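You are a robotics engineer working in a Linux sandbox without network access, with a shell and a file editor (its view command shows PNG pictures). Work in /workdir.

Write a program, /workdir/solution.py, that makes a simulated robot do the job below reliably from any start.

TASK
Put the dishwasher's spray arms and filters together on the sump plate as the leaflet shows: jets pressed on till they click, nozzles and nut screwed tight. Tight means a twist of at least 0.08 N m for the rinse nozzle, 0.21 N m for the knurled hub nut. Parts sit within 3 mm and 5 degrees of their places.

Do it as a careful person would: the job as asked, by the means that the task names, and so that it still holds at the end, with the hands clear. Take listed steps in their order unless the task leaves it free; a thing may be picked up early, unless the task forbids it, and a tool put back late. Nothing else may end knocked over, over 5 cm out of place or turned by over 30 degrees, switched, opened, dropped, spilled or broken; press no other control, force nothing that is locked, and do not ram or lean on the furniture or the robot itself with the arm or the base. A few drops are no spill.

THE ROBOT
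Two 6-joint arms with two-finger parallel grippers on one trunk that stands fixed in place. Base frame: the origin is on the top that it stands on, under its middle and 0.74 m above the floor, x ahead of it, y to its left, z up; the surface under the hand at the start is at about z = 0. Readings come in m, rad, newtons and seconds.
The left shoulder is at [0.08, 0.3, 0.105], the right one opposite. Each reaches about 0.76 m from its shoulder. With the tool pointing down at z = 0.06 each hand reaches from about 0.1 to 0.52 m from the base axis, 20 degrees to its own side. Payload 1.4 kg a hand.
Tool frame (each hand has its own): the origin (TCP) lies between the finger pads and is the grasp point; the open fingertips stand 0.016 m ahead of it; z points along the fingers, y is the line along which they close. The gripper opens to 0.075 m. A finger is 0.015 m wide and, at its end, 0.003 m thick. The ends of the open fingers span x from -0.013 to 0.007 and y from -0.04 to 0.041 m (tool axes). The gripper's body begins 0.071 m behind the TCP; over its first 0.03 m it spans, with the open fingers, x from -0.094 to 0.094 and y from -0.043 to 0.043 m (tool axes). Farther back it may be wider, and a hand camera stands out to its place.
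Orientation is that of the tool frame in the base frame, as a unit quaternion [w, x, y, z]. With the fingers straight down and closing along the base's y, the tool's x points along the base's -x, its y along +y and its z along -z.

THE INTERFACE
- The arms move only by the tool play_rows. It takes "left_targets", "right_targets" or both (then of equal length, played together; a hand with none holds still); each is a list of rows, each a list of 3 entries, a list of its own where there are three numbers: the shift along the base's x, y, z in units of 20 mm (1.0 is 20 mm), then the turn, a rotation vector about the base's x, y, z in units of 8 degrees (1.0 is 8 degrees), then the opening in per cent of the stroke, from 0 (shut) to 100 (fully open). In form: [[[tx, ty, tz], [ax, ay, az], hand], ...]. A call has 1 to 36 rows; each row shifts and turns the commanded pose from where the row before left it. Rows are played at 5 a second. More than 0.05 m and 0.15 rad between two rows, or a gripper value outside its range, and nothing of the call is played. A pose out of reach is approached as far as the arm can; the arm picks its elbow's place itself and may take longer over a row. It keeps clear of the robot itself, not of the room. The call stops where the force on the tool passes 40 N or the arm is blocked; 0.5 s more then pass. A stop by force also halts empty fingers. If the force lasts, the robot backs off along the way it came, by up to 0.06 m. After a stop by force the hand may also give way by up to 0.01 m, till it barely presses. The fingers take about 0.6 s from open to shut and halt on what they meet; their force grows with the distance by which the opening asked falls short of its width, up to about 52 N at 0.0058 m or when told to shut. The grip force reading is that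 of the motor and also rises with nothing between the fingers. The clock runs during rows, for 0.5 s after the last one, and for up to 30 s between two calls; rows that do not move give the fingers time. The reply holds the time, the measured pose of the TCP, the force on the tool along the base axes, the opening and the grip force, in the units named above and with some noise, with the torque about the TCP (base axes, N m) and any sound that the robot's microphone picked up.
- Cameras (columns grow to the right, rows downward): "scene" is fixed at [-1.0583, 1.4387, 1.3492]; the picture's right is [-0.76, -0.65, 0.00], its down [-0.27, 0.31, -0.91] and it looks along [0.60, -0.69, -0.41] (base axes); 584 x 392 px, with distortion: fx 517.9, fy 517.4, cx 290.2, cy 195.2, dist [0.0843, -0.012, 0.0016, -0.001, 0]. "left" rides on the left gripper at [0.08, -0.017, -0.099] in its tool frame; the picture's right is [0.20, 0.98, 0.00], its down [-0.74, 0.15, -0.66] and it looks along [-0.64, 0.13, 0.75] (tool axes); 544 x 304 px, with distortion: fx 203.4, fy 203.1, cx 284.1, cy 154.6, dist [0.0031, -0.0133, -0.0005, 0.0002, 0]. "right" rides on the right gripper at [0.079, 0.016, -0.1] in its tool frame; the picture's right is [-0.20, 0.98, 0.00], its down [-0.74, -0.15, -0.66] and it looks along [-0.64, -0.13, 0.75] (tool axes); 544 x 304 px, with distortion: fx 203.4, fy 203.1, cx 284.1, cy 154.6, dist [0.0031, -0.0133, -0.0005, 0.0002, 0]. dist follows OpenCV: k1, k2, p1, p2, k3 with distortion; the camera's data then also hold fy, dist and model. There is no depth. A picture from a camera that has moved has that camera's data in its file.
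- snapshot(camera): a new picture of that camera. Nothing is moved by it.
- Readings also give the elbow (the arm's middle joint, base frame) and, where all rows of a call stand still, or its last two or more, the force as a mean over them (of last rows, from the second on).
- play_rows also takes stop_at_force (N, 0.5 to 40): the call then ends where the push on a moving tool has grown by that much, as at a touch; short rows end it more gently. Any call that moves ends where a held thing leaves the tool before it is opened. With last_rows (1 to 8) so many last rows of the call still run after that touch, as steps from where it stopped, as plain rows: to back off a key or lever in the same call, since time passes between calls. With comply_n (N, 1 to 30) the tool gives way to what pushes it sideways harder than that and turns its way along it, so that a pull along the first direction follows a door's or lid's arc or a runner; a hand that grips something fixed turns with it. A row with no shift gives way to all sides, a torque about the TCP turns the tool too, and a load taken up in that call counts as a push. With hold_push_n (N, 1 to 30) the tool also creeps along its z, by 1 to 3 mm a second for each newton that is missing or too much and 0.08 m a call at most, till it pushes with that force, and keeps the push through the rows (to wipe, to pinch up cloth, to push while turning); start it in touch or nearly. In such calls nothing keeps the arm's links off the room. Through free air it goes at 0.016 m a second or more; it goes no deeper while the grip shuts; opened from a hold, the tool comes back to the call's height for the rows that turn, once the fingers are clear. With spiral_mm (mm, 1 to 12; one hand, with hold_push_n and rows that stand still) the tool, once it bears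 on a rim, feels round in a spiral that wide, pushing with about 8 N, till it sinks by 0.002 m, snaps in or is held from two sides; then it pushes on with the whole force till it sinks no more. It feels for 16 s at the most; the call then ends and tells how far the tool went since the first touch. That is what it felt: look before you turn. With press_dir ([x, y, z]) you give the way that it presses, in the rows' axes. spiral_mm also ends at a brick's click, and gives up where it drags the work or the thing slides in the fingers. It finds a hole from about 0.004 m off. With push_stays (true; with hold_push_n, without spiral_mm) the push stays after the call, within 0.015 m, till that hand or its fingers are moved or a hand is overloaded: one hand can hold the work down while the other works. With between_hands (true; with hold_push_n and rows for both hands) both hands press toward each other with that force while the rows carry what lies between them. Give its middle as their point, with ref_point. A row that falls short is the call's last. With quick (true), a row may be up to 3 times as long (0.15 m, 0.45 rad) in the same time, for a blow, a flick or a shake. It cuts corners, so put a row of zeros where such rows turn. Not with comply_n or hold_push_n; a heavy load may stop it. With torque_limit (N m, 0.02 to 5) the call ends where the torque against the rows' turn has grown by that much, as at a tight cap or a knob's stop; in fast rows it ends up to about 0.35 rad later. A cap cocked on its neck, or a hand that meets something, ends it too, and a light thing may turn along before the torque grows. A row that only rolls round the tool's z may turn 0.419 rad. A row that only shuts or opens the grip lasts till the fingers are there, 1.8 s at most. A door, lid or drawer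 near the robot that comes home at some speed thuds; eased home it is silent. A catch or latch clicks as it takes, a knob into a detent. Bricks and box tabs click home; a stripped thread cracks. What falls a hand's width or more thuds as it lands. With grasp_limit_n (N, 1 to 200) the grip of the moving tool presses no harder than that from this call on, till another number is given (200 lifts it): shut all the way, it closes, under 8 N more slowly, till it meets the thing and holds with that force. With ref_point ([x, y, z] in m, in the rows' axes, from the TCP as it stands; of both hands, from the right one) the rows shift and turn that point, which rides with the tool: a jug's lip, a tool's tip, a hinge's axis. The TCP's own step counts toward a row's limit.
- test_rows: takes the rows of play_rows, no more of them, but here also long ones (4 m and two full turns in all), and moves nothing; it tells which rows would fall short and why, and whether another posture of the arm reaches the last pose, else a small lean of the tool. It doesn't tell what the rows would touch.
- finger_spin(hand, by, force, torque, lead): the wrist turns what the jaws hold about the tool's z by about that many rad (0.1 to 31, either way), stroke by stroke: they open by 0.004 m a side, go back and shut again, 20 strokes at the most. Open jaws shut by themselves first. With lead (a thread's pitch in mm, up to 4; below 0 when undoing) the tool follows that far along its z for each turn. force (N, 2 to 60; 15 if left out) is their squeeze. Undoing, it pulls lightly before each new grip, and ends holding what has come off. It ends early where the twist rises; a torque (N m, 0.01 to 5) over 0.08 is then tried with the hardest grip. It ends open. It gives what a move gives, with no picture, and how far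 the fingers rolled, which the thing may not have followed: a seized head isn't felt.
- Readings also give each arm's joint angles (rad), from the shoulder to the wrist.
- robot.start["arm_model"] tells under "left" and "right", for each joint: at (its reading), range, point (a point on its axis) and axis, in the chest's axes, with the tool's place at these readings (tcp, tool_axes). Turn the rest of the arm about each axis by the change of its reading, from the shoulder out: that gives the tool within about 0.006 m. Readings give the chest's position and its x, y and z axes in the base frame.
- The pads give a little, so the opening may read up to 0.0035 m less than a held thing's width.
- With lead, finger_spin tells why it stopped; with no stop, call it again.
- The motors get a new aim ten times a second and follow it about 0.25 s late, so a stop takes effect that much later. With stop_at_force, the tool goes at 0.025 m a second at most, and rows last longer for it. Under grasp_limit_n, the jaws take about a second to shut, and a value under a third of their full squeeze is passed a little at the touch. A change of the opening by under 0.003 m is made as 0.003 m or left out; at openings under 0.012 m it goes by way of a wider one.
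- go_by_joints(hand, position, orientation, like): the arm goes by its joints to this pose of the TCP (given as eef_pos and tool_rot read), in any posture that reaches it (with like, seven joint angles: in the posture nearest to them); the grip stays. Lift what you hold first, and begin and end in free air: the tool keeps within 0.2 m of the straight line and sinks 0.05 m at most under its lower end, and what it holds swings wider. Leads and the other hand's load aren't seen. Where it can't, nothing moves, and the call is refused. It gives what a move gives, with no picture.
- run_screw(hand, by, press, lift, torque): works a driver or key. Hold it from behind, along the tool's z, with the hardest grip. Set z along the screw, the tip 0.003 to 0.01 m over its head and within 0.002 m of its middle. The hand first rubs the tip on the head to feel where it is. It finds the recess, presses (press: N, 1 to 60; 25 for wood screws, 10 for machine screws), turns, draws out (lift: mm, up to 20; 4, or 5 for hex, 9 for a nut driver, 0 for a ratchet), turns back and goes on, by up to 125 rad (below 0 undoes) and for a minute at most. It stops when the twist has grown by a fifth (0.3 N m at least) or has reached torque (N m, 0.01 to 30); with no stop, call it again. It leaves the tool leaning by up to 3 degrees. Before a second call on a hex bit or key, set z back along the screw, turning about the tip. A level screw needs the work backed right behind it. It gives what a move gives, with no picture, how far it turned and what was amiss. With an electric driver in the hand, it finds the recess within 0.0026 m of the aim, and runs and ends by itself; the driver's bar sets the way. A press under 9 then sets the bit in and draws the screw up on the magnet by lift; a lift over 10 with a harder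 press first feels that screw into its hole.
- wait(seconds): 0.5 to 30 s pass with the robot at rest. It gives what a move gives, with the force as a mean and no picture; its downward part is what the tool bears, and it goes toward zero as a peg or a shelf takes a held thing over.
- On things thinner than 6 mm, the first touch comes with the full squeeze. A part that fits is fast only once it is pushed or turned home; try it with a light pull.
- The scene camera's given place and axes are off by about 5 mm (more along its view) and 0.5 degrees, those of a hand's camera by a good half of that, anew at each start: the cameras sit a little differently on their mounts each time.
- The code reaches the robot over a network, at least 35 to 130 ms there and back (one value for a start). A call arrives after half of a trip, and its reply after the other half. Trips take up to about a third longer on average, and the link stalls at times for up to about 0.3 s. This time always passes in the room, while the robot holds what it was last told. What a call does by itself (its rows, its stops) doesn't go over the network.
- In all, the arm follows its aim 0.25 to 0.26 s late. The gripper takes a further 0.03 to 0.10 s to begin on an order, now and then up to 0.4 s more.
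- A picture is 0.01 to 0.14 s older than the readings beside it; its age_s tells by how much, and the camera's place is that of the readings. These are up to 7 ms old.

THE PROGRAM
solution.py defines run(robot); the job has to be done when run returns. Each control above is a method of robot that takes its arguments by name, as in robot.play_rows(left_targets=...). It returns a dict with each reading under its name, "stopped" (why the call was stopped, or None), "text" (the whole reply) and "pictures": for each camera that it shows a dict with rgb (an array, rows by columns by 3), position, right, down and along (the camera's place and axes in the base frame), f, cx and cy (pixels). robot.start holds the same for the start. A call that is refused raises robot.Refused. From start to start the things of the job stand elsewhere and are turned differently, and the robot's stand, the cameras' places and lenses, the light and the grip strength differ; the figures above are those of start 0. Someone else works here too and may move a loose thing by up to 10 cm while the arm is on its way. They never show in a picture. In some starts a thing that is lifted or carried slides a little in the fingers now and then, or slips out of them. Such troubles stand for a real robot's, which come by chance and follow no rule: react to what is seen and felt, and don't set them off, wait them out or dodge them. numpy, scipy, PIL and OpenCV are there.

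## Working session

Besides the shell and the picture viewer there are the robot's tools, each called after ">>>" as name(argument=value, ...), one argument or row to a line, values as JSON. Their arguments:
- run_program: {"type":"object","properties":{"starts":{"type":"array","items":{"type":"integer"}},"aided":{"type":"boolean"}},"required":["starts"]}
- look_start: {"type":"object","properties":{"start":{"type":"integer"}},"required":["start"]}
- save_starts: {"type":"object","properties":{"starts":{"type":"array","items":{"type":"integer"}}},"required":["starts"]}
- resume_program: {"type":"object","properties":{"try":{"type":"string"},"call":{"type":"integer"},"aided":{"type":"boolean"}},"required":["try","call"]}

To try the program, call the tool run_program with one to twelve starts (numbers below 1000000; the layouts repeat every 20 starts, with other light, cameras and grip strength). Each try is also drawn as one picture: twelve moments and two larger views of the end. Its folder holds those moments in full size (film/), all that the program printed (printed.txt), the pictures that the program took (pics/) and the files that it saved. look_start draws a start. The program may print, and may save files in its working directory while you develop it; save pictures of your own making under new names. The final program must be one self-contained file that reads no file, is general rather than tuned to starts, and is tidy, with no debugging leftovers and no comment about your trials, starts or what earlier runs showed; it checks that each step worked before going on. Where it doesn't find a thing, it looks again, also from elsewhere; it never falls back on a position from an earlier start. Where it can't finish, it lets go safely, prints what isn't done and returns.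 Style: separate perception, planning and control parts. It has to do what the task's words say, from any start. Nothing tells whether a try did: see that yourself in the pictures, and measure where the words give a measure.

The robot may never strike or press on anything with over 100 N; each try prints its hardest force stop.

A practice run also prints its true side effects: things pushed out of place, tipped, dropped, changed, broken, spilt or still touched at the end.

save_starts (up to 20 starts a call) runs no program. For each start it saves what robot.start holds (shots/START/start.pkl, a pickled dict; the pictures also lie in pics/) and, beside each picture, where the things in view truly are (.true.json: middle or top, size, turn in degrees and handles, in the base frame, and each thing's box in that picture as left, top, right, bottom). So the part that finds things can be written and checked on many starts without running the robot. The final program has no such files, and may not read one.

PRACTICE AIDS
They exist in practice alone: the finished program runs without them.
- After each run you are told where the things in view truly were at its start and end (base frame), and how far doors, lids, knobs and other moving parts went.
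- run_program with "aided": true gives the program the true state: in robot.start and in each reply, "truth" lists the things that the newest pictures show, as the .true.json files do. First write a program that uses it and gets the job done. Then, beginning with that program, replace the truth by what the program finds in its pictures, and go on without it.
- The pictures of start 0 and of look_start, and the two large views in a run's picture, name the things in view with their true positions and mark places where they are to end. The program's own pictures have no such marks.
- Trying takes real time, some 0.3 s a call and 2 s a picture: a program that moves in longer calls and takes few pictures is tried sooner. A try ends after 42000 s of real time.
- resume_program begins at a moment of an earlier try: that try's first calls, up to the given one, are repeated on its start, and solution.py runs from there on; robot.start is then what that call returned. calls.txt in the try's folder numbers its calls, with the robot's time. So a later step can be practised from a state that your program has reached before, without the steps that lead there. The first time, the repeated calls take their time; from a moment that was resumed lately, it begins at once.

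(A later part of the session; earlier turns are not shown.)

```bash
cd /workdir && cat src/90_job*
```

```text
# ======================================================================== the job: the leaflet's steps

def leaflet(plate, wash_arm, rinse_arm):
    """The seats, in groups that are filled and then fastened, in the order of the leaflet's steps.

    Outer jets and nozzles come first, while the hand has room to lean; nozzles come in pairs that balance their arm.
    """
    def on_spindle(shape, z, yaw=0., **more):
        return Seat(shape, plate, upright(0, 0, z, yaw), [top - z for top in (SPINDLE_TOP, SPINDLE_STEP) if top > z], **more)

    wash, rinse = on_spindle(WASH_ARM, 64, 90 * DEG), on_spindle(RINSE_ARM, 106, 35 * DEG)
    return [[Seat(CUP, plate, upright(*place, 8), [12]) for place in SEATS],
            [Seat(PIPE, plate, upright(*SOCKET, 8), [18])],
            [on_spindle(BUSH, 52, low=8)],
            [wash],
            *([Seat(JET, wash_arm, upright(side * x, 0, 17.6), [7.7], rest=1, low=1.5, carrier=wash)]
              for side in (1, -1) for x in JET_STUDS[::-1]),
            [on_spindle(SLEEVE, 82)],
            [rinse],
            *([Seat(NOZZLE, rinse_arm, upright(side * x, 0, 13.7), [7.7], rest=2, low=1.5, carrier=rinse)
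               for side in (1, -1)] for x in NOZZLE_STUDS[::-1]),
            [on_spindle(COLLAR, 121)],
            [on_spindle(NUT, 129, rest=8, low=3)]]


class Job:
    TRIES = 5

    def __init__(self, robot):
        self.station = Station(robot)
        self.scene, self.planner = self.station.scene, self.station.planner
        self.plate, wash_arm, rinse_arm = (Thing(self.scene, shape) for shape in (PLATE, WASH_ARM, RINSE_ARM))
        self.groups = leaflet(self.plate, wash_arm, rinse_arm)
        self.seats, self.plans_tried = sum(self.groups, []), []
        self.parts = [{WASH_ARM: wash_arm, RINSE_ARM: rinse_arm}.get(seat.shape) or Thing(self.scene, seat.shape)
                      for seat in self.seats]
        self.spray_seats = [seat for seat in self.seats if seat.shape in (WASH_ARM, RINSE_ARM)]

    def persist(self, step, seat):
        """Tries a step until it works; before each new try, what has gone missing is found again."""
        self.plans_tried = []
        for tries_left in reversed(range(self.TRIES)):
            try:
                self.find_missing()
                return step(seat)
            except Trouble as trouble:
                if not tries_left:
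                    raise
                print('Trying again, because %s.' % trouble)
                if isinstance(trouble, Moved):
                    side = 'left' if self.plate.place[1] > 0 else 'right'
                    self.station.find_base(self.station.use(side), self.plate, self.plate.place, 130)

    def find_missing(self):
        for part in self.parts:
            if part not in self.scene.things:
                for seat in self.seats:
                    if seat.part is part:
                        seat.clear()
                self.station.seek([part], [part.place])

    def choose(self, plans, purpose):
        """The best of the plans; those like one that has failed count for less."""
        if not plans:
            raise Trouble('no hand can ' + purpose)
        self.plans_tried.append(min(plans, key=lambda plan: plan.cost + sum(map(plan.resembles, self.plans_tried))))
        return self.plans_tried[-1]

    def fill(self, seat):
        """Brings a part to the seat, unless one is on it already."""
        if seat.part:
            return
        seated = [other.part for other in self.seats]
        parts = [part for part in self.parts if part.shape is seat.shape and part not in seated]
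        plan = self.choose(self.planner.bringings(parts, seat), 'bring a %s to its seat' % seat.shape.name)
        fitting = Fitting(self.station, plan, seat)
        try:
            fitting.take()
            fitting.insert()
        except Trouble:
            fitting.put_back()
            raise
        finally:
            fitting.let_go()
        fitting.confirm()

    def fasten(self, seat):
        """Presses or screws the part on, with the hand that does it best."""
        self.fill(seat)
        if seat.fastened:
            return
        plan = self.choose(self.planner.fastenings(seat), 'fasten a %s' % seat.shape.name)
        fitting = Fitting(self.station, plan, seat)
        try:
            fitting.take()
            if seat.shape is JET:
                fitting.press()
            else:
                print('The %s is tight at %.2f N m.' % (seat.shape.name, fitting.screw()))
        finally:
            fitting.let_go()
        fitting.confirm()

    def align(self, seat):
        """Turns a spray arm until it points as the leaflet shows, with the fingers loosely around its last part."""
        ends = sorted((other for other in self.seats if other.on is seat.part), key=lambda end: -abs(end.local[0, 3]))[:2]
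        for _ in range(4):
            if abs(seat.misalignment) < 1.5 * DEG:
                return
            plans = self.planner.nudges(ends, seat.part.place, np.clip(seat.misalignment, -20 * DEG, 20 * DEG))
            if not plans:
                break
            self.nudge(seat, min(plans, key=lambda plan: plan.cost))
        if abs(seat.misalignment) > 3 * DEG:
            raise Trouble('the %s does not point the right way' % seat.shape.name)

    def nudge(self, seat, plan):
        arm, grip, cage = self.station.use(plan.side), GRIPS[plan.part.shape], 2 * plan.part.shape.reach + 2

        def around(rise=0.):
            return shifted(grip.tools(plan.part.pose(), plan.taking, plan.lean), rise * UP)

        arm.open(grip.opening)
        self.station.go(arm, around(30))
        if not self.station.shows_spray_arm(self.station.look(arm), arm, seat):
            raise Moved('the %s is not where it was' % seat.shape.name)
        try:
            arm.glide(around(20))
            self.station.look(arm)
            arm.glide(around(2))
            arm.settle(around(2), .8, 3)
            arm.open(cage)
            angle = np.clip(seat.misalignment, -20 * DEG, 20 * DEG)
            play = np.sign(angle) * (cage - grip.width) / 2.5 / abs(plan.part.local[0, 3])
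            arm.follow([turned(around(2), seat.part.place, turn * UP)
                        for turn in np.linspace(0, angle + play, int(abs(angle) / DEG) + 4)[1:]])
            self.station.level(seat, angle, 3.)
        finally:
            arm.open(grip.opening)
            arm.lift(25)
        self.station.look(arm, 2)

    def inspect(self):
        """Looks the work over from both sides, and notes how the spray arms point."""
        for side in self.station.arms:
            arm = self.station.use(side)
            for picture in islice(self.station.tour(arm, self.plate.place + 60 * UP), 2):
                for seat in self.spray_seats:
                    self.station.level(seat, doubt=2.)
                self.scene.observe(picture, arm.hand, 2)
                for seat in self.spray_seats:
                    self.station.shows_spray_arm(picture, arm, seat)

    def assemble(self):
        self.station.survey(self.plate, self.parts)
        for group in self.groups:
            if group[0].shape in (SLEEVE, COLLAR):
                self.persist(self.align, self.spray_seats[group[0].shape is COLLAR])
            for step, seat in product((self.fill, self.fasten), group):
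                self.persist(step, seat)
        self.inspect()
        for seat in self.spray_seats:
            self.persist(self.align, seat)

    def withdraw(self):
        """Takes both hands clear of the work."""
        for arm in self.station.arms.values():
            try:
                self.station.park(arm)
            except Trouble as trouble:
                print('A hand stays where it is, because %s.' % trouble)


def run(robot):
    job = Job(robot)
    try:
        job.assemble()
        print('Everything is fitted.')
    except Trouble as trouble:
        print('Stopped, because %s.' % trouble)
        print('Not done:', ', '.join(seat.shape.name for seat in job.seats if not seat.fastened) or 'pointing the spray arms')
    job.withdraw()
```

```bash
cd /workdir && cat src/85_fitting*
```

```text
# ======================================================================== the job: fitting one part

class Moved(Trouble):
    """The plate is not where it was."""


class Fitting:
    """One hand takes one part, brings it to its seat and fastens it there."""

    AIMS = ((0, 0), (0, 0), (0, 0), (-1.5, 0), (1.5, 0), (0, 1.2), (0, -1.2), (-3, 0), (3, 0))     # ahead and aside
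    SEEMS_NEARER = 1.4  # a small part's outline shows slightly too large

    def __init__(self, station, plan, seat):
        self.station, self.scene, self.arm = station, station.scene, station.use(plan.side)
        self.plan, self.part, self.seat, self.grip = plan, plan.part, seat, GRIPS[seat.shape]
        self.clicks, self.taken_at = station.link.clicks, None

    @property
    def rise(self):
        """How far above its seat the part is."""
        return transform(inverse(self.seat.pose()), self.part.place)[2]

    @property
    def held(self):
        return self.part.parent is self.arm.hand.tool

    def _grasping(self, heading, rise=0.):
        return shifted(self.grip.tools(self.part.pose(), heading, self.plan.lean), rise * UP)

    def _holding(self, rise, aim=(0, 0, 0)):
        """The tool's pose at which the part that it holds stands over its seat."""
        where = self.seat.pose() @ upright(*np.add(aim, rise * UP))
        turn = self.plan.fitting + self.plan.swing - heading_of(where @ inverse(self.part.local))
        long = self.part.shape.reach > 50
        return where @ upright(yaw=turn - long * wrap(turn, np.pi)) @ inverse(self.part.local)

    def _look_at_seat(self):
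        station, seat, picture = self.station, self.seat, self.station.look(self.arm)
        if not (station.shows_spray_arm(picture, self.arm, seat.carrier) if seat.carrier else
                station.shows(picture, self.arm, seat.on, SHIFTED)):
            raise Moved('the %s is not where it was' % seat.on.shape.name)
        return picture

    def _note_touch(self):
        """What the seat is on may have moved; a spray arm as far as the fingers have carried a part on it."""
        if self.seat.carrier:
            x, y, _ = transform(inverse(self.seat.on.pose()), transform(self.arm.tool, PAD))
            self.station.level(self.seat.carrier, np.arctan(y / x) * (self.part is self.seat.part))
        else:
            self.scene.loosen(self.seat.on, SHIFTED / 12)

    def _check_part(self):
        """Makes sure that the part, and what stands around it, is where it was."""
        picture = self._look_at_seat() if self.part is self.seat.part else self.station.look(self.arm)
        near = [thing for thing in self.scene.things if thing.parent is None and thing.shape not in FLOORS
                and thing.seen > .75 and length(thing.place - self.part.place) < 110 and thing.fit < .1]
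        for thing in dict.fromkeys([self.part] + near):
            if not self.station.shows(picture, self.arm, thing, SHIFTED):
                self.scene.lose(thing)
                raise Trouble('the %s is not where it was' % thing.shape.name)

    def _shut(self):
        self.arm.shut()
        if not -3 < self.arm.hand.gap - self.grip.width < 2.5:
            raise Trouble('the fingers did not get hold of the %s' % self.part.shape.name)

    def _look_at_grip(self):
        """Finds where the part is in the shut fingers. That it is midway between them tells how far away it is."""
        part, tool = self.part, self.arm.hand.tool
        self.scene.loosen(part, spread(1.5, (0, 0, 3 * bool(self.grip.period))))
        on_axis = transform(inverse(part.pose()), transform(tool.pose(), PAD)) * UP
        aside = transform(inverse(tool.pose()) @ part.pose(), on_axis)[1]
        self.scene.constrain(tool, part, spread((99, .1, 99), 99), np.array([0, aside, 0, 0, 0, 0]))
        self.station.look(self.arm)

    def _deepen(self, distance):
        """Takes the held part to be so much farther from the camera than it seems."""
        part, camera = self.part, self.arm.hand.camera
        ray = transform(inverse(part.pose()), camera.place)
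        part.local = part.local @ pose(place=-distance * ray / length(ray))
        self.scene.constrain(part, camera, spread(.4, 99))

    def take(self):
        arm, part = self.arm, self.part
        turn = self.plan.taking - yaw_of(part.pose())

        def grasp(rise=0.):
            return self._grasping(yaw_of(part.pose()) + turn if self.grip.period else self.plan.taking, rise)

        arm.open(self.grip.opening)
        self.station.go(arm, grasp(25 if part is self.seat.part else 30))
        self._check_part()
        if self.station.planner.clearance(arm.hand, grasp(1.5)[None], self.grip.opening, [part])[0] < -.5:
            raise Trouble('there is no room to take the %s' % part.shape.name)
        above = part.shape.height - self.grip.tips + 5
        arm.glide(grasp(above))
        self._check_part()
        arm.settle(grasp(above), 1.2, 3)
        if arm.glide(grasp())[2] > 7:
            raise Trouble('the fingers met something beside the %s' % part.shape.name)
        for again in (True, True, False):
            arm.settle(grasp(), .8, 4)
            self._shut()
            self._look_at_grip()
            if not again or length(transform(arm.tool, PAD) - transform(grasp(), PAD)) < 3:
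                break
            arm.open(self.grip.opening)
        self.scene.reparent(part, arm.hand.tool)
        self._deepen(self.SEEMS_NEARER * (part.shape not in (CUP, PIPE)))
        self.taken_at = arm.tool

    def _check_approach(self):
        """Makes sure of the seat, and of how the part sits in the fingers."""
        if self.arm.hand.gap < self.grip.width - 4:
            raise Trouble('the %s slipped out of the fingers' % self.part.shape.name)
        self.scene.reconsider(self._look_at_seat(), self.arm.hand, self.part, SLID, inverse(self.part.local) @ pose(place=PAD))

    def _felt_rise(self):
        """The rise of the part once it has been lowered. A spray arm may have given way under it."""
        before = self.scene.remember()
        if self.seat.carrier:
            self.scene.loosen(self.seat.on, TIPPED)
            self.station.look(self.arm, 2)
        rise = self.rise
        self.scene.recall(before)
        return rise

    def _feel_round(self, rise, aim):
        angles = np.linspace(0, 4 * np.pi, 21)[1:]
        circle = np.minimum(angles / 3, 2.2)[:, None] * np.c_[np.cos(angles), np.sin(angles), 0 * angles]
        self.arm.follow([self._holding(rise, aim + step) for step in [*circle, circle[-1] / 2, np.zeros(3)]])

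    def _hover(self, rise, aim):
        self.arm.glide(self._holding(rise, aim), 4.)
        for _ in range(1 + (self.part.shape is NOZZLE)):
            self.station.look(self.arm)
            self.arm.settle(self._holding(rise, aim), tries=5)

    def _start_thread(self):
        """Gives the part a short turn, so that its thread takes hold."""
        turns = np.linspace(0, -Thread.START, 7)[1:]
        self.arm.follow([turned(self._holding(self.seat.low), self.part.place, turn * UP) for turn in turns])
        self.seat.turned = Thread.START

    def _holds_against_pull(self):
        self.arm.relax()
        start = self.arm.tool
        self.arm.glide(shifted(start, 7 * UP), 3., free=False)
        holds = (self.arm.tool - start)[2, 3] < 3.5
        if holds:
            self.arm.glide(start, 3., free=False)
        return holds

    def _pass(self, ledge):
        """Takes the part down past a ledge. Where it catches, that tells how far from the camera it truly is.

        The nut goes too short a way onto the spindle for that to show, so it is tried with a turn and a pull.
        """
        arm, seat = self.arm, self.seat
        below = max(ledge - 9, seat.low)
        for aim in self.AIMS:
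            aim = rotation((self.plan.fitting + self.plan.swing - yaw_of(seat.pose())) * UP) @ [*aim, 0]
            self._hover(ledge + 3.5, aim)
            arm.glide(self._holding(below, aim), 3., free=False)
            caught_at = self._felt_rise()
            if caught_at > (ledge + below) / 2 or seat.shape is NUT:
                self._feel_round(below, aim)
            if seat.shape is NUT:
                self._start_thread()
                if self._holds_against_pull():
                    return
            elif caught_at < (ledge + below) / 2 or self._felt_rise() < (ledge + below) / 2:
                return
            arm.glide(self._holding(ledge + 6, aim), 3., free=False)
            self._note_touch()
            self._check_approach()
            self._deepen(np.clip(caught_at - ledge, -3, 3))
        raise Trouble('the %s does not go onto its seat' % seat.shape.name)

    def insert(self):
        arm, seat = self.arm, self.seat
        arm.lift(28)
        self.station.go(arm, self._holding(seat.entry + 12))
        self._check_approach()
        for ledge in seat.ledges:
            self._pass(ledge)
        if seat.shape is NOZZLE:
            self._start_thread()
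        elif seat.ledges[-1] - 9 > seat.low:
            arm.glide(self._holding(seat.low), 3., free=False)
            if self.rise > max(seat.low, 0) + 6:
                raise Trouble('the %s jams on its way down' % seat.shape.name)
        seat.part, seat.fastened = self.part, not seat.rest

    def press(self):
        """Presses a jet on until it clicks. The hand follows the wash arm, which tips under the push."""
        arm, level, support = self.arm, self._holding(self.seat.rest), self.seat.on.pose()
        outward = np.sign(self.seat.local[0, 3])
        tipped = turned(level, transform(support, [12 * outward, 0, 8.5]), 5.5 * DEG * outward * support[:3, 1])
        arm.glide(tipped, 3., free=False)
        drift = np.zeros(3)
        for force in range(6, 37, 3):
            drift = drift * [1, 1, 0] + (transform(arm.tool, PAD) - transform(tipped, PAD)) * [-.5, -.5, 1]
            arm.follow([shifted(tipped, drift)], force)
            if self.station.link.clicks > self.clicks:
                break
        for share in (.5, 0):
            arm.follow([shifted(tipped, drift)], share * force)
        arm.glide(level, 4., free=False)
        arm.settle(level, .8, 2, free=False)
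        if self.station.link.clicks == self.clicks:
            raise Trouble('the wash jet did not click')
        self.seat.fastened = True

    def _arc(self, start, end, step):
        """The tool's poses as it turns about the part, between two angles from the middle of its swing."""
        return [self._grasping(self.plan.fitting + angle)
                for angle in np.linspace(start, end, int(abs(end - start) / step) + 2)[1:]]

    @property
    def _angle(self):
        return wrap(heading_of(self.arm.tool) - self.plan.fitting)

    def _stroke(self, thread, friction):
        """Turns the part through one swing of the hand, and returns the twist if it has come tight."""
        arm, end = self.arm, -self.plan.swing
        pace = 7.5 if self.seat.turned + 2.4 * self.plan.swing < thread.turn else 3.5
        for _ in range(8):
            try:
                arm.follow(self._arc(self._angle, end, pace * DEG), thread.push, torque_limit=thread.snug)
                return None
            except Snug:
                for count, goal in enumerate(self._arc(self._angle, end - 2 * DEG, thread.step)):
                    arm.follow([goal], thread.push)
                    twist = arm.twist - friction
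                    if twist > thread.tight:
                        arm.relax()
                        return twist
                    if count > 4 and twist < thread.snug / 2:
                        break
                else:
                    return None
        return None

    def _carry_back(self, tolerance):
        """Turns a spray arm, by the part that the fingers hold on it, to where it should point."""
        angle = np.clip(self.seat.carrier.misalignment, -25 * DEG, 25 * DEG) if self.seat.carrier else 0
        if abs(angle) > tolerance:
            turns = np.linspace(0, angle, int(abs(angle) / (3 * DEG)) + 2)[1:]
            self.arm.follow([turned(self.arm.tool, self.seat.on.place, turn * UP) for turn in turns])
            self._note_touch()

    def screw(self):
        """Screws the part on stroke by stroke until it is tight, and returns the twist that it took."""
        arm, seat, thread, swing = self.arm, self.seat, THREADS[self.part.shape], self.plan.swing
        idle_twists = [.05]
        while seat.turned < 1.5 * thread.turn:
            self._settle_on_seat()
            self._carry_back(4 * DEG)
            start = self._angle
            try:
                twist = self._stroke(thread, np.median(idle_twists))
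            finally:
                seat.turned += start - self._angle
            self._note_touch()
            if twist and seat.turned < .85 * thread.turn and abs(seat.turned - seat.jammed_at) > 20 * DEG:
                seat.jammed_at = seat.turned
                raise Trouble('the %s jams before it is home' % seat.shape.name)
            if twist:
                seat.fastened = True
                self._carry_back(DEG)
                self._settle_on_seat()
                return twist
            idle_twists.append(arm.twist)
            arm.open(self.grip.width + 9)
            arm.follow(self._arc(self._angle, swing, 8 * DEG), free=True)
            self._look_at_seat()
            arm.settle(self._grasping(self.plan.fitting + swing), 1.2, 2)
            self._shut()
        raise Trouble('the %s does not come tight' % seat.shape.name)

    def _settle_on_seat(self):
        """From now on the part, which the fingers are around, is taken to ride on its seat."""
        share = self.seat.turned / THREADS[self.part.shape].turn if self.part.shape in THREADS else 0
        rise = self.seat.rest * max(1 - share, 0) * (not self.seat.fastened)
        yaw = heading_of(self.arm.tool) if self.part.shape is NOZZLE else yaw_of(self.part.pose())
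        self.scene.put(self.part, self.seat.on, self.seat.local @ upright(z=rise, yaw=yaw - yaw_of(self.seat.pose())),
                       spread((.3, .3, .5), (.7, .7, 4 * bool(self.grip.period))))

    def let_go(self):
        """Opens the fingers and lifts them clear."""
        self.arm.relax()
        self.arm.open(max(self.grip.width + 9, self.arm.opening))
        if self.part is self.seat.part:
            if self.held:
                self._settle_on_seat()
            self._note_touch()
            self.arm.lift(max(self.seat.entry + 8 - max(self.seat.low, 0), 25))
        else:
            if self.held:
                self.scene.lose(self.part)
            self.arm.lift(28)

    def confirm(self):
        """Makes sure that the part sits in its place."""
        picture = self.station.look(self.arm, 2)
        if self.seat.carrier:
            self.station.shows_spray_arm(picture, self.arm, self.seat.carrier)
        elif self.part.shape is not NUT:
            self.scene.reconsider(picture, self.arm.hand, self.part, spread((2, 2, 5), (4, 4, 4)))
            miss = inverse(self.seat.pose()) @ self.part.pose()
            if length(miss[:3, 3]) > 3.5 or tilt_of(miss) > 7 * DEG:
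                self.seat.clear()
                self.scene.reparent(self.part, None)
                raise Trouble('the %s does not sit right' % self.part.shape.name)

    def put_back(self):
        """Sets a part that has not got onto its seat down where it came from."""
        arm, part = self.arm, self.part
        if self.held and part is not self.seat.part:
            arm.shut()
            if arm.hand.gap > self.grip.width - 4:
                if length(part.place[:2] - self.seat.pose()[:2, 3]) < 15:
                    arm.lift(max(self.seat.entry + 12 - self.rise, 0))
                self.station.go(arm, shifted(self.taken_at, 28 * UP))
                arm.glide(shifted(self.taken_at, -UP), 4., free=False)
                self.scene.stand(part, upright(*self.scene.floor(part.place), yaw_of(part.pose())),
                                 spread((1.5, 1.5, .3), (.1, .1, 3)), arm.hand.tool)
```

```bash
cd /workdir && cat src/10_geometry.py src/15_kinematics.py src/20_shapes.py
```

```text
"""Assembles a dishwasher's spray arms and filters on the sump plate.

Perception  fits the outlines of the known parts to the hand cameras' pictures and so keeps one
            estimate of where every part, and each hand, truly is.
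Planning    chooses hands, grasps and paths that can be reached and touch nothing.
Control     moves the soft arms precisely in spite of their friction.
The job     follows the leaflet's steps and checks each one before it goes on.

Lengths are in millimetres and angles in radians, except at the robot's own interface.
"""
from itertools import islice, product

import cv2
import numpy as np
from scipy.optimize import linear_sum_assignment
from scipy.spatial import ConvexHull
from scipy.spatial.transform import Rotation

DEG = np.pi / 180
UP = np.array([0., 0., 1.])


class Trouble(Exception):
    """A step did not go as it should."""


# ======================================================================== geometry

def rotation(vector):
    return cv2.Rodrigues(np.asarray(vector, float))[0]


def rotation_vector(matrix):
    return Rotation.from_matrix(matrix).as_rotvec()


def pose(matrix=np.eye(3), place=(0, 0, 0)):
    result = np.eye(4)
    result[:3, :3], result[:3, 3] = matrix, place
    return result


def upright(x=0., y=0., z=0., yaw=0.):
    return pose(rotation([0, 0, yaw]), (x, y, z))


def inverse(t):
    return pose(t[:3, :3].T, -t[:3, :3].T @ t[:3, 3])


def transform(t, points):
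    return np.asarray(points, float) @ t[:3, :3].T + t[:3, 3]


def twist(vector):
    """The pose given by a shift and a rotation vector."""
    return pose(rotation(vector[3:]), vector[:3])


def untwist(t):
    return np.r_[t[:3, 3], rotation_vector(t[:3, :3])]


def moved(t, shift, turn):
    """A pose shifted along, and turned about, the axes of the frame that it is given in."""
    return pose(rotation(turn) @ t[:3, :3], t[:3, 3] + shift)


def difference(t, start):
    """The shift and the turn that move the start to t."""
    return t[:3, 3] - start[:3, 3], rotation_vector(t[:3, :3] @ start[:3, :3].T)


def turned(t, point, turn):
    """A pose turned about a point."""
    return pose(rotation(turn), point) @ pose(place=-point) @ t


def adjoint(t):
    """Carries a small twist from the frame t into the frame that t is given in."""
    result = np.zeros((6, 6))
    result[:3, :3] = result[3:, 3:] = t[:3, :3]
    result[:3, 3:] = np.cross(t[:3, 3], t[:3, :3].T).T
    return result


def yaw_of(t):
    return np.arctan2(t[1, 0], t[0, 0])


def tilt_of(t):
    return np.arccos(np.clip(t[2, 2], -1, 1))


def wrap(angle, period=2 * np.pi):
    return (angle + period / 2) % period - period / 2


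def length(vector):
    return np.linalg.norm(vector, axis=-1)


class Kinematics:
    """One arm's six joints. Every method takes one posture or pose, or an array of them."""

    def __init__(self, start, side):
        model, chest = start['arm_model'][side], np.array(start['chest position'])
        self.joints = [i for i, axis in enumerate(model['axis']) if any(axis)]
        self.home, self.limits, points, axes = (np.array(model[key])[self.joints]
                                                for key in ('at', 'range', 'point', 'axis'))
        self.limits[2, 0] = 32 * DEG    # with a straighter elbow the arm follows its rows badly
        self.points, self.axes = 1000 * (points + chest), axes / length(axes)[:, None]
        self.base = self.points[0]
        self.home_tool = pose(Rotation.from_matrix(np.transpose(model['tool_axes'])).as_matrix(),
                              1000 * (model['tcp'] + chest))
        self.screws = np.zeros((6, 4, 4))
        self.screws[:, :3, :3] = np.cross(np.eye(3), self.axes[:, None])
        self.screws[:, :3, 3] = np.cross(self.points, self.axes)

    def links(self, posture):
        """How each link has moved from its home place."""
        turn = (np.asarray(posture) - self.home)[..., None, None]
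        moves = np.eye(4) + np.sin(turn) * self.screws + (1 - np.cos(turn)) * (self.screws @ self.screws)
        for i in range(1, 6):
            moves[..., i, :, :] = moves[..., i - 1, :, :] @ moves[..., i, :, :]
        return moves

    def tool(self, posture):
        return self.links(posture)[..., 5, :, :] @ self.home_tool

    def jacobian(self, posture, point):
        """The shift of a point on the tool, and the tool's turn, for each joint's turn."""
        links = self.links(posture)
        axes = (links[..., :3, :3] @ self.axes[..., None])[..., 0]
        points = (links[..., :3, :3] @ self.points[..., None])[..., 0] + links[..., :3, 3]
        shifts = np.cross(axes, np.asarray(point)[..., None, :] - points)
        return np.swapaxes(np.concatenate([shifts, axes], -1), -1, -2)

    def solve(self, goal, posture=None):
        """The posture that brings the tool to the goal, and whether there is one."""
        if posture is None:
            outward = goal[..., :2, 3] - self.base[:2]
            heading = np.arctan2(outward[..., 1], outward[..., 0])
            posture = np.broadcast_to(self.home, (*heading.shape, 6)).copy()
            posture[..., 0] = self.axes[0, 2] * heading
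            posture[..., 5] = self.axes[0, 2] * wrap(heading - np.arctan2(-goal[..., 0, 1], goal[..., 1, 1]))
        for _ in range(25):
            tool = self.tool(posture)
            turn = rotation_vector((goal[..., :3, :3] @ np.swapaxes(tool[..., :3, :3], -1, -2)).reshape(-1, 3, 3))
            miss = np.concatenate([(goal - tool)[..., :3, 3] / 200, turn.reshape(*tool.shape[:-2], 3)], -1)
            if np.abs(miss).max() < 1e-5:
                break
            jacobian = self.jacobian(posture, tool[..., :3, 3]) / np.array([200, 200, 200, 1, 1, 1])[:, None]
            transposed = np.swapaxes(jacobian, -1, -2)
            step = np.linalg.solve(transposed @ jacobian + 1e-4 * np.eye(6), transposed @ miss[..., None])[..., 0]
            posture = posture + step / np.maximum(1, length(step) / .5)[..., None]
        return posture, np.abs(miss).max(-1) < 1e-3

    def margin(self, posture):
        return np.minimum(posture - self.limits[:, 0], self.limits[:, 1] - posture).min(-1)

    def read(self, reply, side):
        """The posture that best agrees with both the joint angles and the tool's pose in a reply."""
        posture = np.array(reply[side + '_joint angles'])[self.joints]
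        tool = self.tool(posture)
        turn = Rotation.from_quat(np.roll(reply[side + '_tool_rot'], -1)).as_matrix() @ tool[:3, :3].T
        noise = np.array([.2, .2, .2, 8e-4, 8e-4, 8e-4])
        miss = np.r_[1000 * np.array(reply[side + '_eef_pos']) - tool[:3, 3], rotation_vector(turn)] / noise
        rows = self.jacobian(posture, tool[:3, 3]) / noise[:, None]
        return posture + np.linalg.solve(rows.T @ rows + np.eye(6) / 6e-4 ** 2, rows.T @ miss)


# ======================================================================== shapes of the parts and the hand
# An edge is sampled in rows of six numbers: a point, and the stretch of edge that it stands for.

NO_EDGES = np.zeros((0, 6))


def line_edge(start, end, spacing=2.5):
    start, end = np.asarray(start, float), np.asarray(end, float)
    count = int(np.ceil(length(end - start) / spacing))
    share = (np.arange(count)[:, None] + .5) / count
    return np.hstack([start + (end - start) * share, np.tile((end - start) / count, (count, 1))])


def circle_edge(centre, z, radius):
    count = int(8 + 1.8 * radius)
    angle = (np.arange(count) + .5) * 2 * np.pi / count
    c, s, arc = np.cos(angle), np.sin(angle), 2 * np.pi * radius / count
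    return np.c_[centre[0] + radius * c, centre[1] + radius * s, np.full(count, z), -s * arc, c * arc, 0 * c]


def polygon_edge(corners, z, spacing=4., closed=True):
    pairs = zip(corners, np.roll(corners, -1, axis=0)[:None if closed else -1])
    return np.vstack([line_edge([*a, z], [*b, z], spacing) for a, b in pairs])


def rounded_rectangle(half_x, half_y, radius):
    angles = (np.arange(4)[:, None] + np.linspace(0, 1, 4)) * np.pi / 2
    centres = np.array([[1, 1], [-1, 1], [-1, -1], [1, -1]]) * [half_x - radius, half_y - radius]
    return (centres[:, None] + radius * np.stack([np.cos(angles), np.sin(angles)], -1)).reshape(-1, 2)


class Round:
    """An upright cylinder or cone, perhaps bored through. `shows` names the edges that can be seen."""

    def __init__(self, bottom, top, radius, top_radius=None, bore=0., at=(0, 0), shows='top foot sides bore'):
        self.bottom, self.top, self.radius, self.bore = bottom, top, radius, bore
        self.top_radius = radius if top_radius is None else top_radius
        self.slope = (self.top_radius - radius) / (top - bottom)
        self.at, self.shows_sides = np.array(at, float), 'sides' in shows
        circles = {'top': (top, self.top_radius), 'foot': (bottom, radius), 'bore': (top, bore)}
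        self.rims = np.vstack([NO_EDGES] + [circle_edge(at, z, r) for name, (z, r) in circles.items()
                                            if name in shows and r])

    def points(self):
        """Some points all over its side."""
        heights = np.linspace(self.bottom, self.top, int((self.top - self.bottom) / 10) + 2)
        return np.vstack([circle_edge(self.at, z, self.radius + self.slope * (z - self.bottom))[::2, :3]
                          for z in heights])

    def edges(self, eye):
        away = eye[:2] - self.at
        cosine = (self.radius + self.slope * (eye[2] - self.bottom)) / max(length(away), 1e-6)
        if not self.shows_sides or abs(cosine) >= 1:
            return self.rims
        angles = np.arctan2(away[1], away[0]) + np.array([1, -1]) * np.arccos(cosine)
        return np.vstack([self.rims] + [
            line_edge([*self.at + self.radius * way, self.bottom], [*self.at + self.top_radius * way, self.top])
            for way in np.c_[np.cos(angles), np.sin(angles)]])

    def _crossing(self, eye, rays, radius, slope):
        """Where the rays enter and leave an endless cone, in shares of their length."""
        away, width, growth = eye[:2] - self.at, radius + slope * (eye[2] - self.bottom), slope * rays[:, 2]
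        a = rays[:, 0] ** 2 + rays[:, 1] ** 2 - growth ** 2 + 1e-9
        b = rays[:, :2] @ away - width * growth
        square = b * b - a * (away @ away - width ** 2)
        root = np.sqrt(np.maximum(square, 0))
        first, second = (-b - root) / a, (-b + root) / a
        enter = np.where((a > 0) | (growth > 0), first, -np.inf)
        leave = np.where((a > 0) | (growth <= 0), second, np.inf)
        return np.where(square > 0, enter, np.inf), leave

    def hides(self, eye, rays, skin=0.25):
        ends = (np.array([[self.bottom + skin / 5], [self.top - skin / 5]]) - eye[2]) / (rays[:, 2] + 1e-9)
        enter, leave = self._crossing(eye, rays, self.radius - skin, self.slope)
        enter, leave = np.maximum(enter, ends.min(0)).clip(0), np.minimum(leave, ends.max(0)).clip(None, 1)
        hidden = leave > enter
        if self.bore:
            bore_enter, bore_leave = self._crossing(eye, rays, self.bore + skin, 0)
            hidden &= (bore_enter > enter) | (bore_leave < leave)
        return hidden

    def distance(self, points):
        z, out = points[..., 2], length(points[..., :2] - self.at)
        side = out - self.radius - self.slope * (z.clip(self.bottom, self.top) - self.bottom)
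        if self.bore:
            side = np.maximum(side, self.bore - out)
        return np.maximum(side, np.maximum(self.bottom - z, z - self.top))


class Block:
    """The convex solid around some corners, with those of its edges that can be seen."""

    def __init__(self, corners, *edges):
        self.corners = np.array(corners, float)
        planes = np.unique(np.round(ConvexHull(self.corners).equations, 5), axis=0)
        self.normals, self.offsets = planes[:, :3], planes[:, 3]
        self.lines = np.vstack([NO_EDGES, *edges])

    @classmethod
    def prism(cls, polygon, bottom, top, *edges):
        return cls([(x, y, z) for x, y in polygon for z in (bottom, top)], *edges)

    def points(self):
        return np.vstack([self.corners, self.lines[::2, :3]])

    def edges(self, eye):
        return self.lines

    def hides(self, eye, rays, skin=0.1):
        towards = rays @ self.normals.T + 1e-9
        share = -(self.offsets + skin + self.normals @ eye) / towards
        enter, leave = np.where(towards < 0, share, 0).max(1), np.where(towards > 0, share, 1).min(1)
        return leave.clip(None, 1) > enter.clip(0)

    def distance(self, points):
        return (points @ self.normals.T + self.offsets).max(-1)


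class Shape:
    """A kind of thing. Its origin is the middle of its underside; a long thing lies along x."""

    def __init__(self, name, colour, solids, patch, period=0.):
        self.name, self.colour, self.solids = name, colour, solids
        self.patch = np.array(patch, float)     # points that show its colour
        self.period = period                    # the turn after which it looks the same; 0 if it is round
        self.points = np.vstack([solid.points() for solid in solids])
        self.reach, self.height = length(self.points[:, :2]).max(), self.points[:, 2].max()
        self.box = self.points.min(0), self.points.max(0)

    def edges(self, eye):
        return np.vstack([solid.edges(eye) for solid in self.solids])

    def hides(self, eye, rays, **skin):
        return np.any([solid.hides(eye, rays, **skin) for solid in self.solids], axis=0)

    def distance(self, points):
        """The distance of points from the shape; far from it, a lower bound."""
        result = length(points - points.clip(*self.box))
        near = result < 25
        result[near] = np.min([solid.distance(points[near]) for solid in self.solids], axis=0)
        return result


def ring_points(radius, z):
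    return circle_edge((0, 0), z, radius)[::3, :3]


def ring_shape(name, colour, radius, bore, height):
    return Shape(name, colour, [Round(.5, height - .5, radius, bore=bore)], ring_points((radius + bore) / 2, height))


def spray_arm_shape(name, colour, hub, bore, foot, height, reach, widths, studs, stud_radius, stud_top):
    solids = [Round(foot, height, hub, bore=bore)]
    root = np.sqrt(hub ** 2 - widths[0] ** 2)
    for side in (1, -1):
        blade = side * np.array([(root, -widths[0]), (reach, -widths[1]), (reach, widths[1]), (root, widths[0])])
        solids.append(Block.prism(blade, foot, height, *(polygon_edge(blade, z, closed=False) for z in (foot, height))))
        solids += [Round(height, stud_top, stud_radius, at=(side * x, 0), shows='top sides') for x in studs]
    patch = [(side * x, 0, height / 2) for side in (1, -1) for x in np.linspace(hub + 5, reach - 8, 8)]
    return Shape(name, colour, solids, patch, np.pi)


def plate_shape():
    outline = rounded_rectangle(84.3, 159.7, 8)
    solids = [Block.prism(outline, 0, PLATE_FLOOR, polygon_edge(outline, .4, 5), polygon_edge(outline, 10.6, 5)),
              Round(PLATE_FLOOR, 26.1, 15.8, bore=12.9, at=SOCKET),
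              Round(PLATE_FLOOR, 13.1, 25.2, shows='foot sides'), Round(13.1, 23.6, 25.2, 16.8, shows='sides'),
              Round(23.6, 51.6, 16.8, shows='top sides'), Round(51.6, SPINDLE_STEP, 6.9),
              Round(SPINDLE_STEP, SPINDLE_TOP, 3.85, shows='top sides')]
    for seat in SEATS:
        solids += [Round(PLATE_FLOOR, 20, 26.3, bore=23.5, at=seat, shows='foot sides bore'),
                   Round(0, PLATE_FLOOR + .3, 19.2, at=seat, shows='top')]
    return Shape('sump plate', 'grey', solids, rounded_rectangle(70, 145, 40) @ np.eye(2, 3) + 8 * UP, 2 * np.pi)


def tray_shape():
    outline = rounded_rectangle(145.7, 113.3, 12)
    solids = [Block.prism(outline, 0, TRAY_FLOOR - .1, polygon_edge(outline, .4, 6), polygon_edge(outline, 9.5, 6))]
    return Shape('tray', 'grey', solids, rounded_rectangle(130, 98, 60) @ np.eye(2, 3) + 4 * UP, np.pi)


def nozzle_shape():
    corners = 9.8 * np.array([(np.cos(a), np.sin(a)) for a in np.arange(6) * np.pi / 3])
    edges = [polygon_edge(corners, z, 2) for z in (.4, 11)] + [line_edge([*c, .4], [*c, 11]) for c in corners]
    solids = [Block.prism(corners, .4, 11, *edges), Round(11, 17, 8.8, 3.4, shows='top sides')]
    return Shape('rinse nozzle', 'golden', solids, ring_points(6, 8), np.pi / 3)


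TRAY_FLOOR, PLATE_FLOOR, SPINDLE_STEP, SPINDLE_TOP = 4., 7., 121., 138.8
SEATS, SOCKET = ((-35.5, 72.2), (-35.5, -72.2)), (58., -132.3)
JET_STUDS, NOZZLE_STUDS = (45., 78., 111.), (58., 106.3)

PLATE, TRAY, NOZZLE = plate_shape(), tray_shape(), nozzle_shape()
BUSH = ring_shape('bearing bush', 'white', 15.8, 7.4, 12)
SLEEVE = ring_shape('spacer sleeve', 'dark', 12.6, 7.2, 24)
COLLAR = ring_shape('top collar', 'green', 13.55, 3.9, 8)
NUT = ring_shape('knurled hub nut', 'dark', 15.25, 3.8, 16)
PIPE = Shape('overflow pipe', 'dark', [Round(.4, 92.6, 11.6, bore=8.4)], [z * UP for z in range(10, 85, 8)])
JET = Shape('wash jet', 'golden', [Round(.4, 12.7, 7.85), Round(12.7, 17, 7.85, 3.7, bore=1.5, shows='sides bore')],
            ring_points(5, 8))
CUP = Shape('filter cup', 'grey', [Round(.4, 25.8, 22.4, 21.6, bore=21, shows='top foot sides'), Round(0, 1, 21, shows=''),
                                   Round(32.3, 41, 7.7)], ring_points(16, 15))
WASH_ARM = spray_arm_shape('wash arm', 'blue', 19.8, 7.6, 1.7, 17.6, 124.4, (15.5, 10.6), JET_STUDS, 3.8, 25.3)
RINSE_ARM = spray_arm_shape('rinse arm', 'grey', 14.7, 7.9, .3, 13.7, 117.5, (6.3, 6.3), NOZZLE_STUDS, 2.3, 21.4)

FLOORS = {TRAY: TRAY_FLOOR, PLATE: PLATE_FLOOR}

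# Room that the hands keep out of. The leaflet's is given from the middle between the two trays.
SHOULDER = Shape('shoulder', None, [Round(0, 160, 66)], [])
LEAFLET = Shape('leaflet', None, [Block([(x, y, z) for x, z in ((146, 0), (258, 280), (330, 0)) for y in (-212, 212)])], [])
UNSEEN = Shape('what is not yet seen', None, [Block.prism([(x, y) for x in (170, 600) for y in (-half, half)], 0, top)
                                              for half, top in ((700, 98), (230, 142))], [])

FINGERTIP = 14.     # how far the fingers reach beyond the tool's origin


def hand_shapes(side, gap):
    """The hand in the tool frame: as its own camera sees it, and with that camera."""
    solids = []
    for near in (True, False):
        shoulder = (24.8, -54.8) if near else (22.7, -49.5)
        mirror = np.array([1, 1 if near == (side == 'right') else -1, 1])
        root, knee, waist, tip, tip_in, tip_back, waist_in, waist_back, root_back, *rest = mirror * (np.array([
            (7, shoulder[0], -68), (7, *shoulder), (7, 7.26, -12.7), (7, 2.52, FINGERTIP), (7, -.22, FINGERTIP),
            (-6.3, -.22, FINGERTIP), (6.1, 1, -12.7), (-29.4, 1.05, -12.7), (-77.1, 3.68, -68),
            (-6.3, 2.3, FINGERTIP), (-29.4, 6, -12.7), (-77.1, 23, -68), (6, 2.5, -68)]) + [0, gap / 2, 0])
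        seen = [line_edge(a + (b - a) * .08, a + (b - a) * share) for a, b, share in
                ((knee, waist, .92), (waist, tip, .92), (tip, tip_in, .92), (tip_in, tip_back, .92),
                 (tip_back, root_back, .56))]
        solids += [Block([waist, tip, tip_in, tip_back, waist_in, waist_back, *rest[:2]], *seen),
                   Block([root, knee, waist, waist_in, waist_back, root_back, *rest[1:]])]
    half = max(54, gap / 2 + 26)
    solids.append(Block.prism([(-94, -half), (7.5, -half), (7.5, half), (-94, half)], -130, -66))
    lens = [(x, y * (1 if side == 'right' else -1), z) for y in (-9, 41)
            for x, z in ((98, -83), (62, -113), (114, -102), (78, -132))]
    return Shape('hand', 'dark', solids, []), Shape('hand', 'dark', solids + [Block(lens)], [])
```

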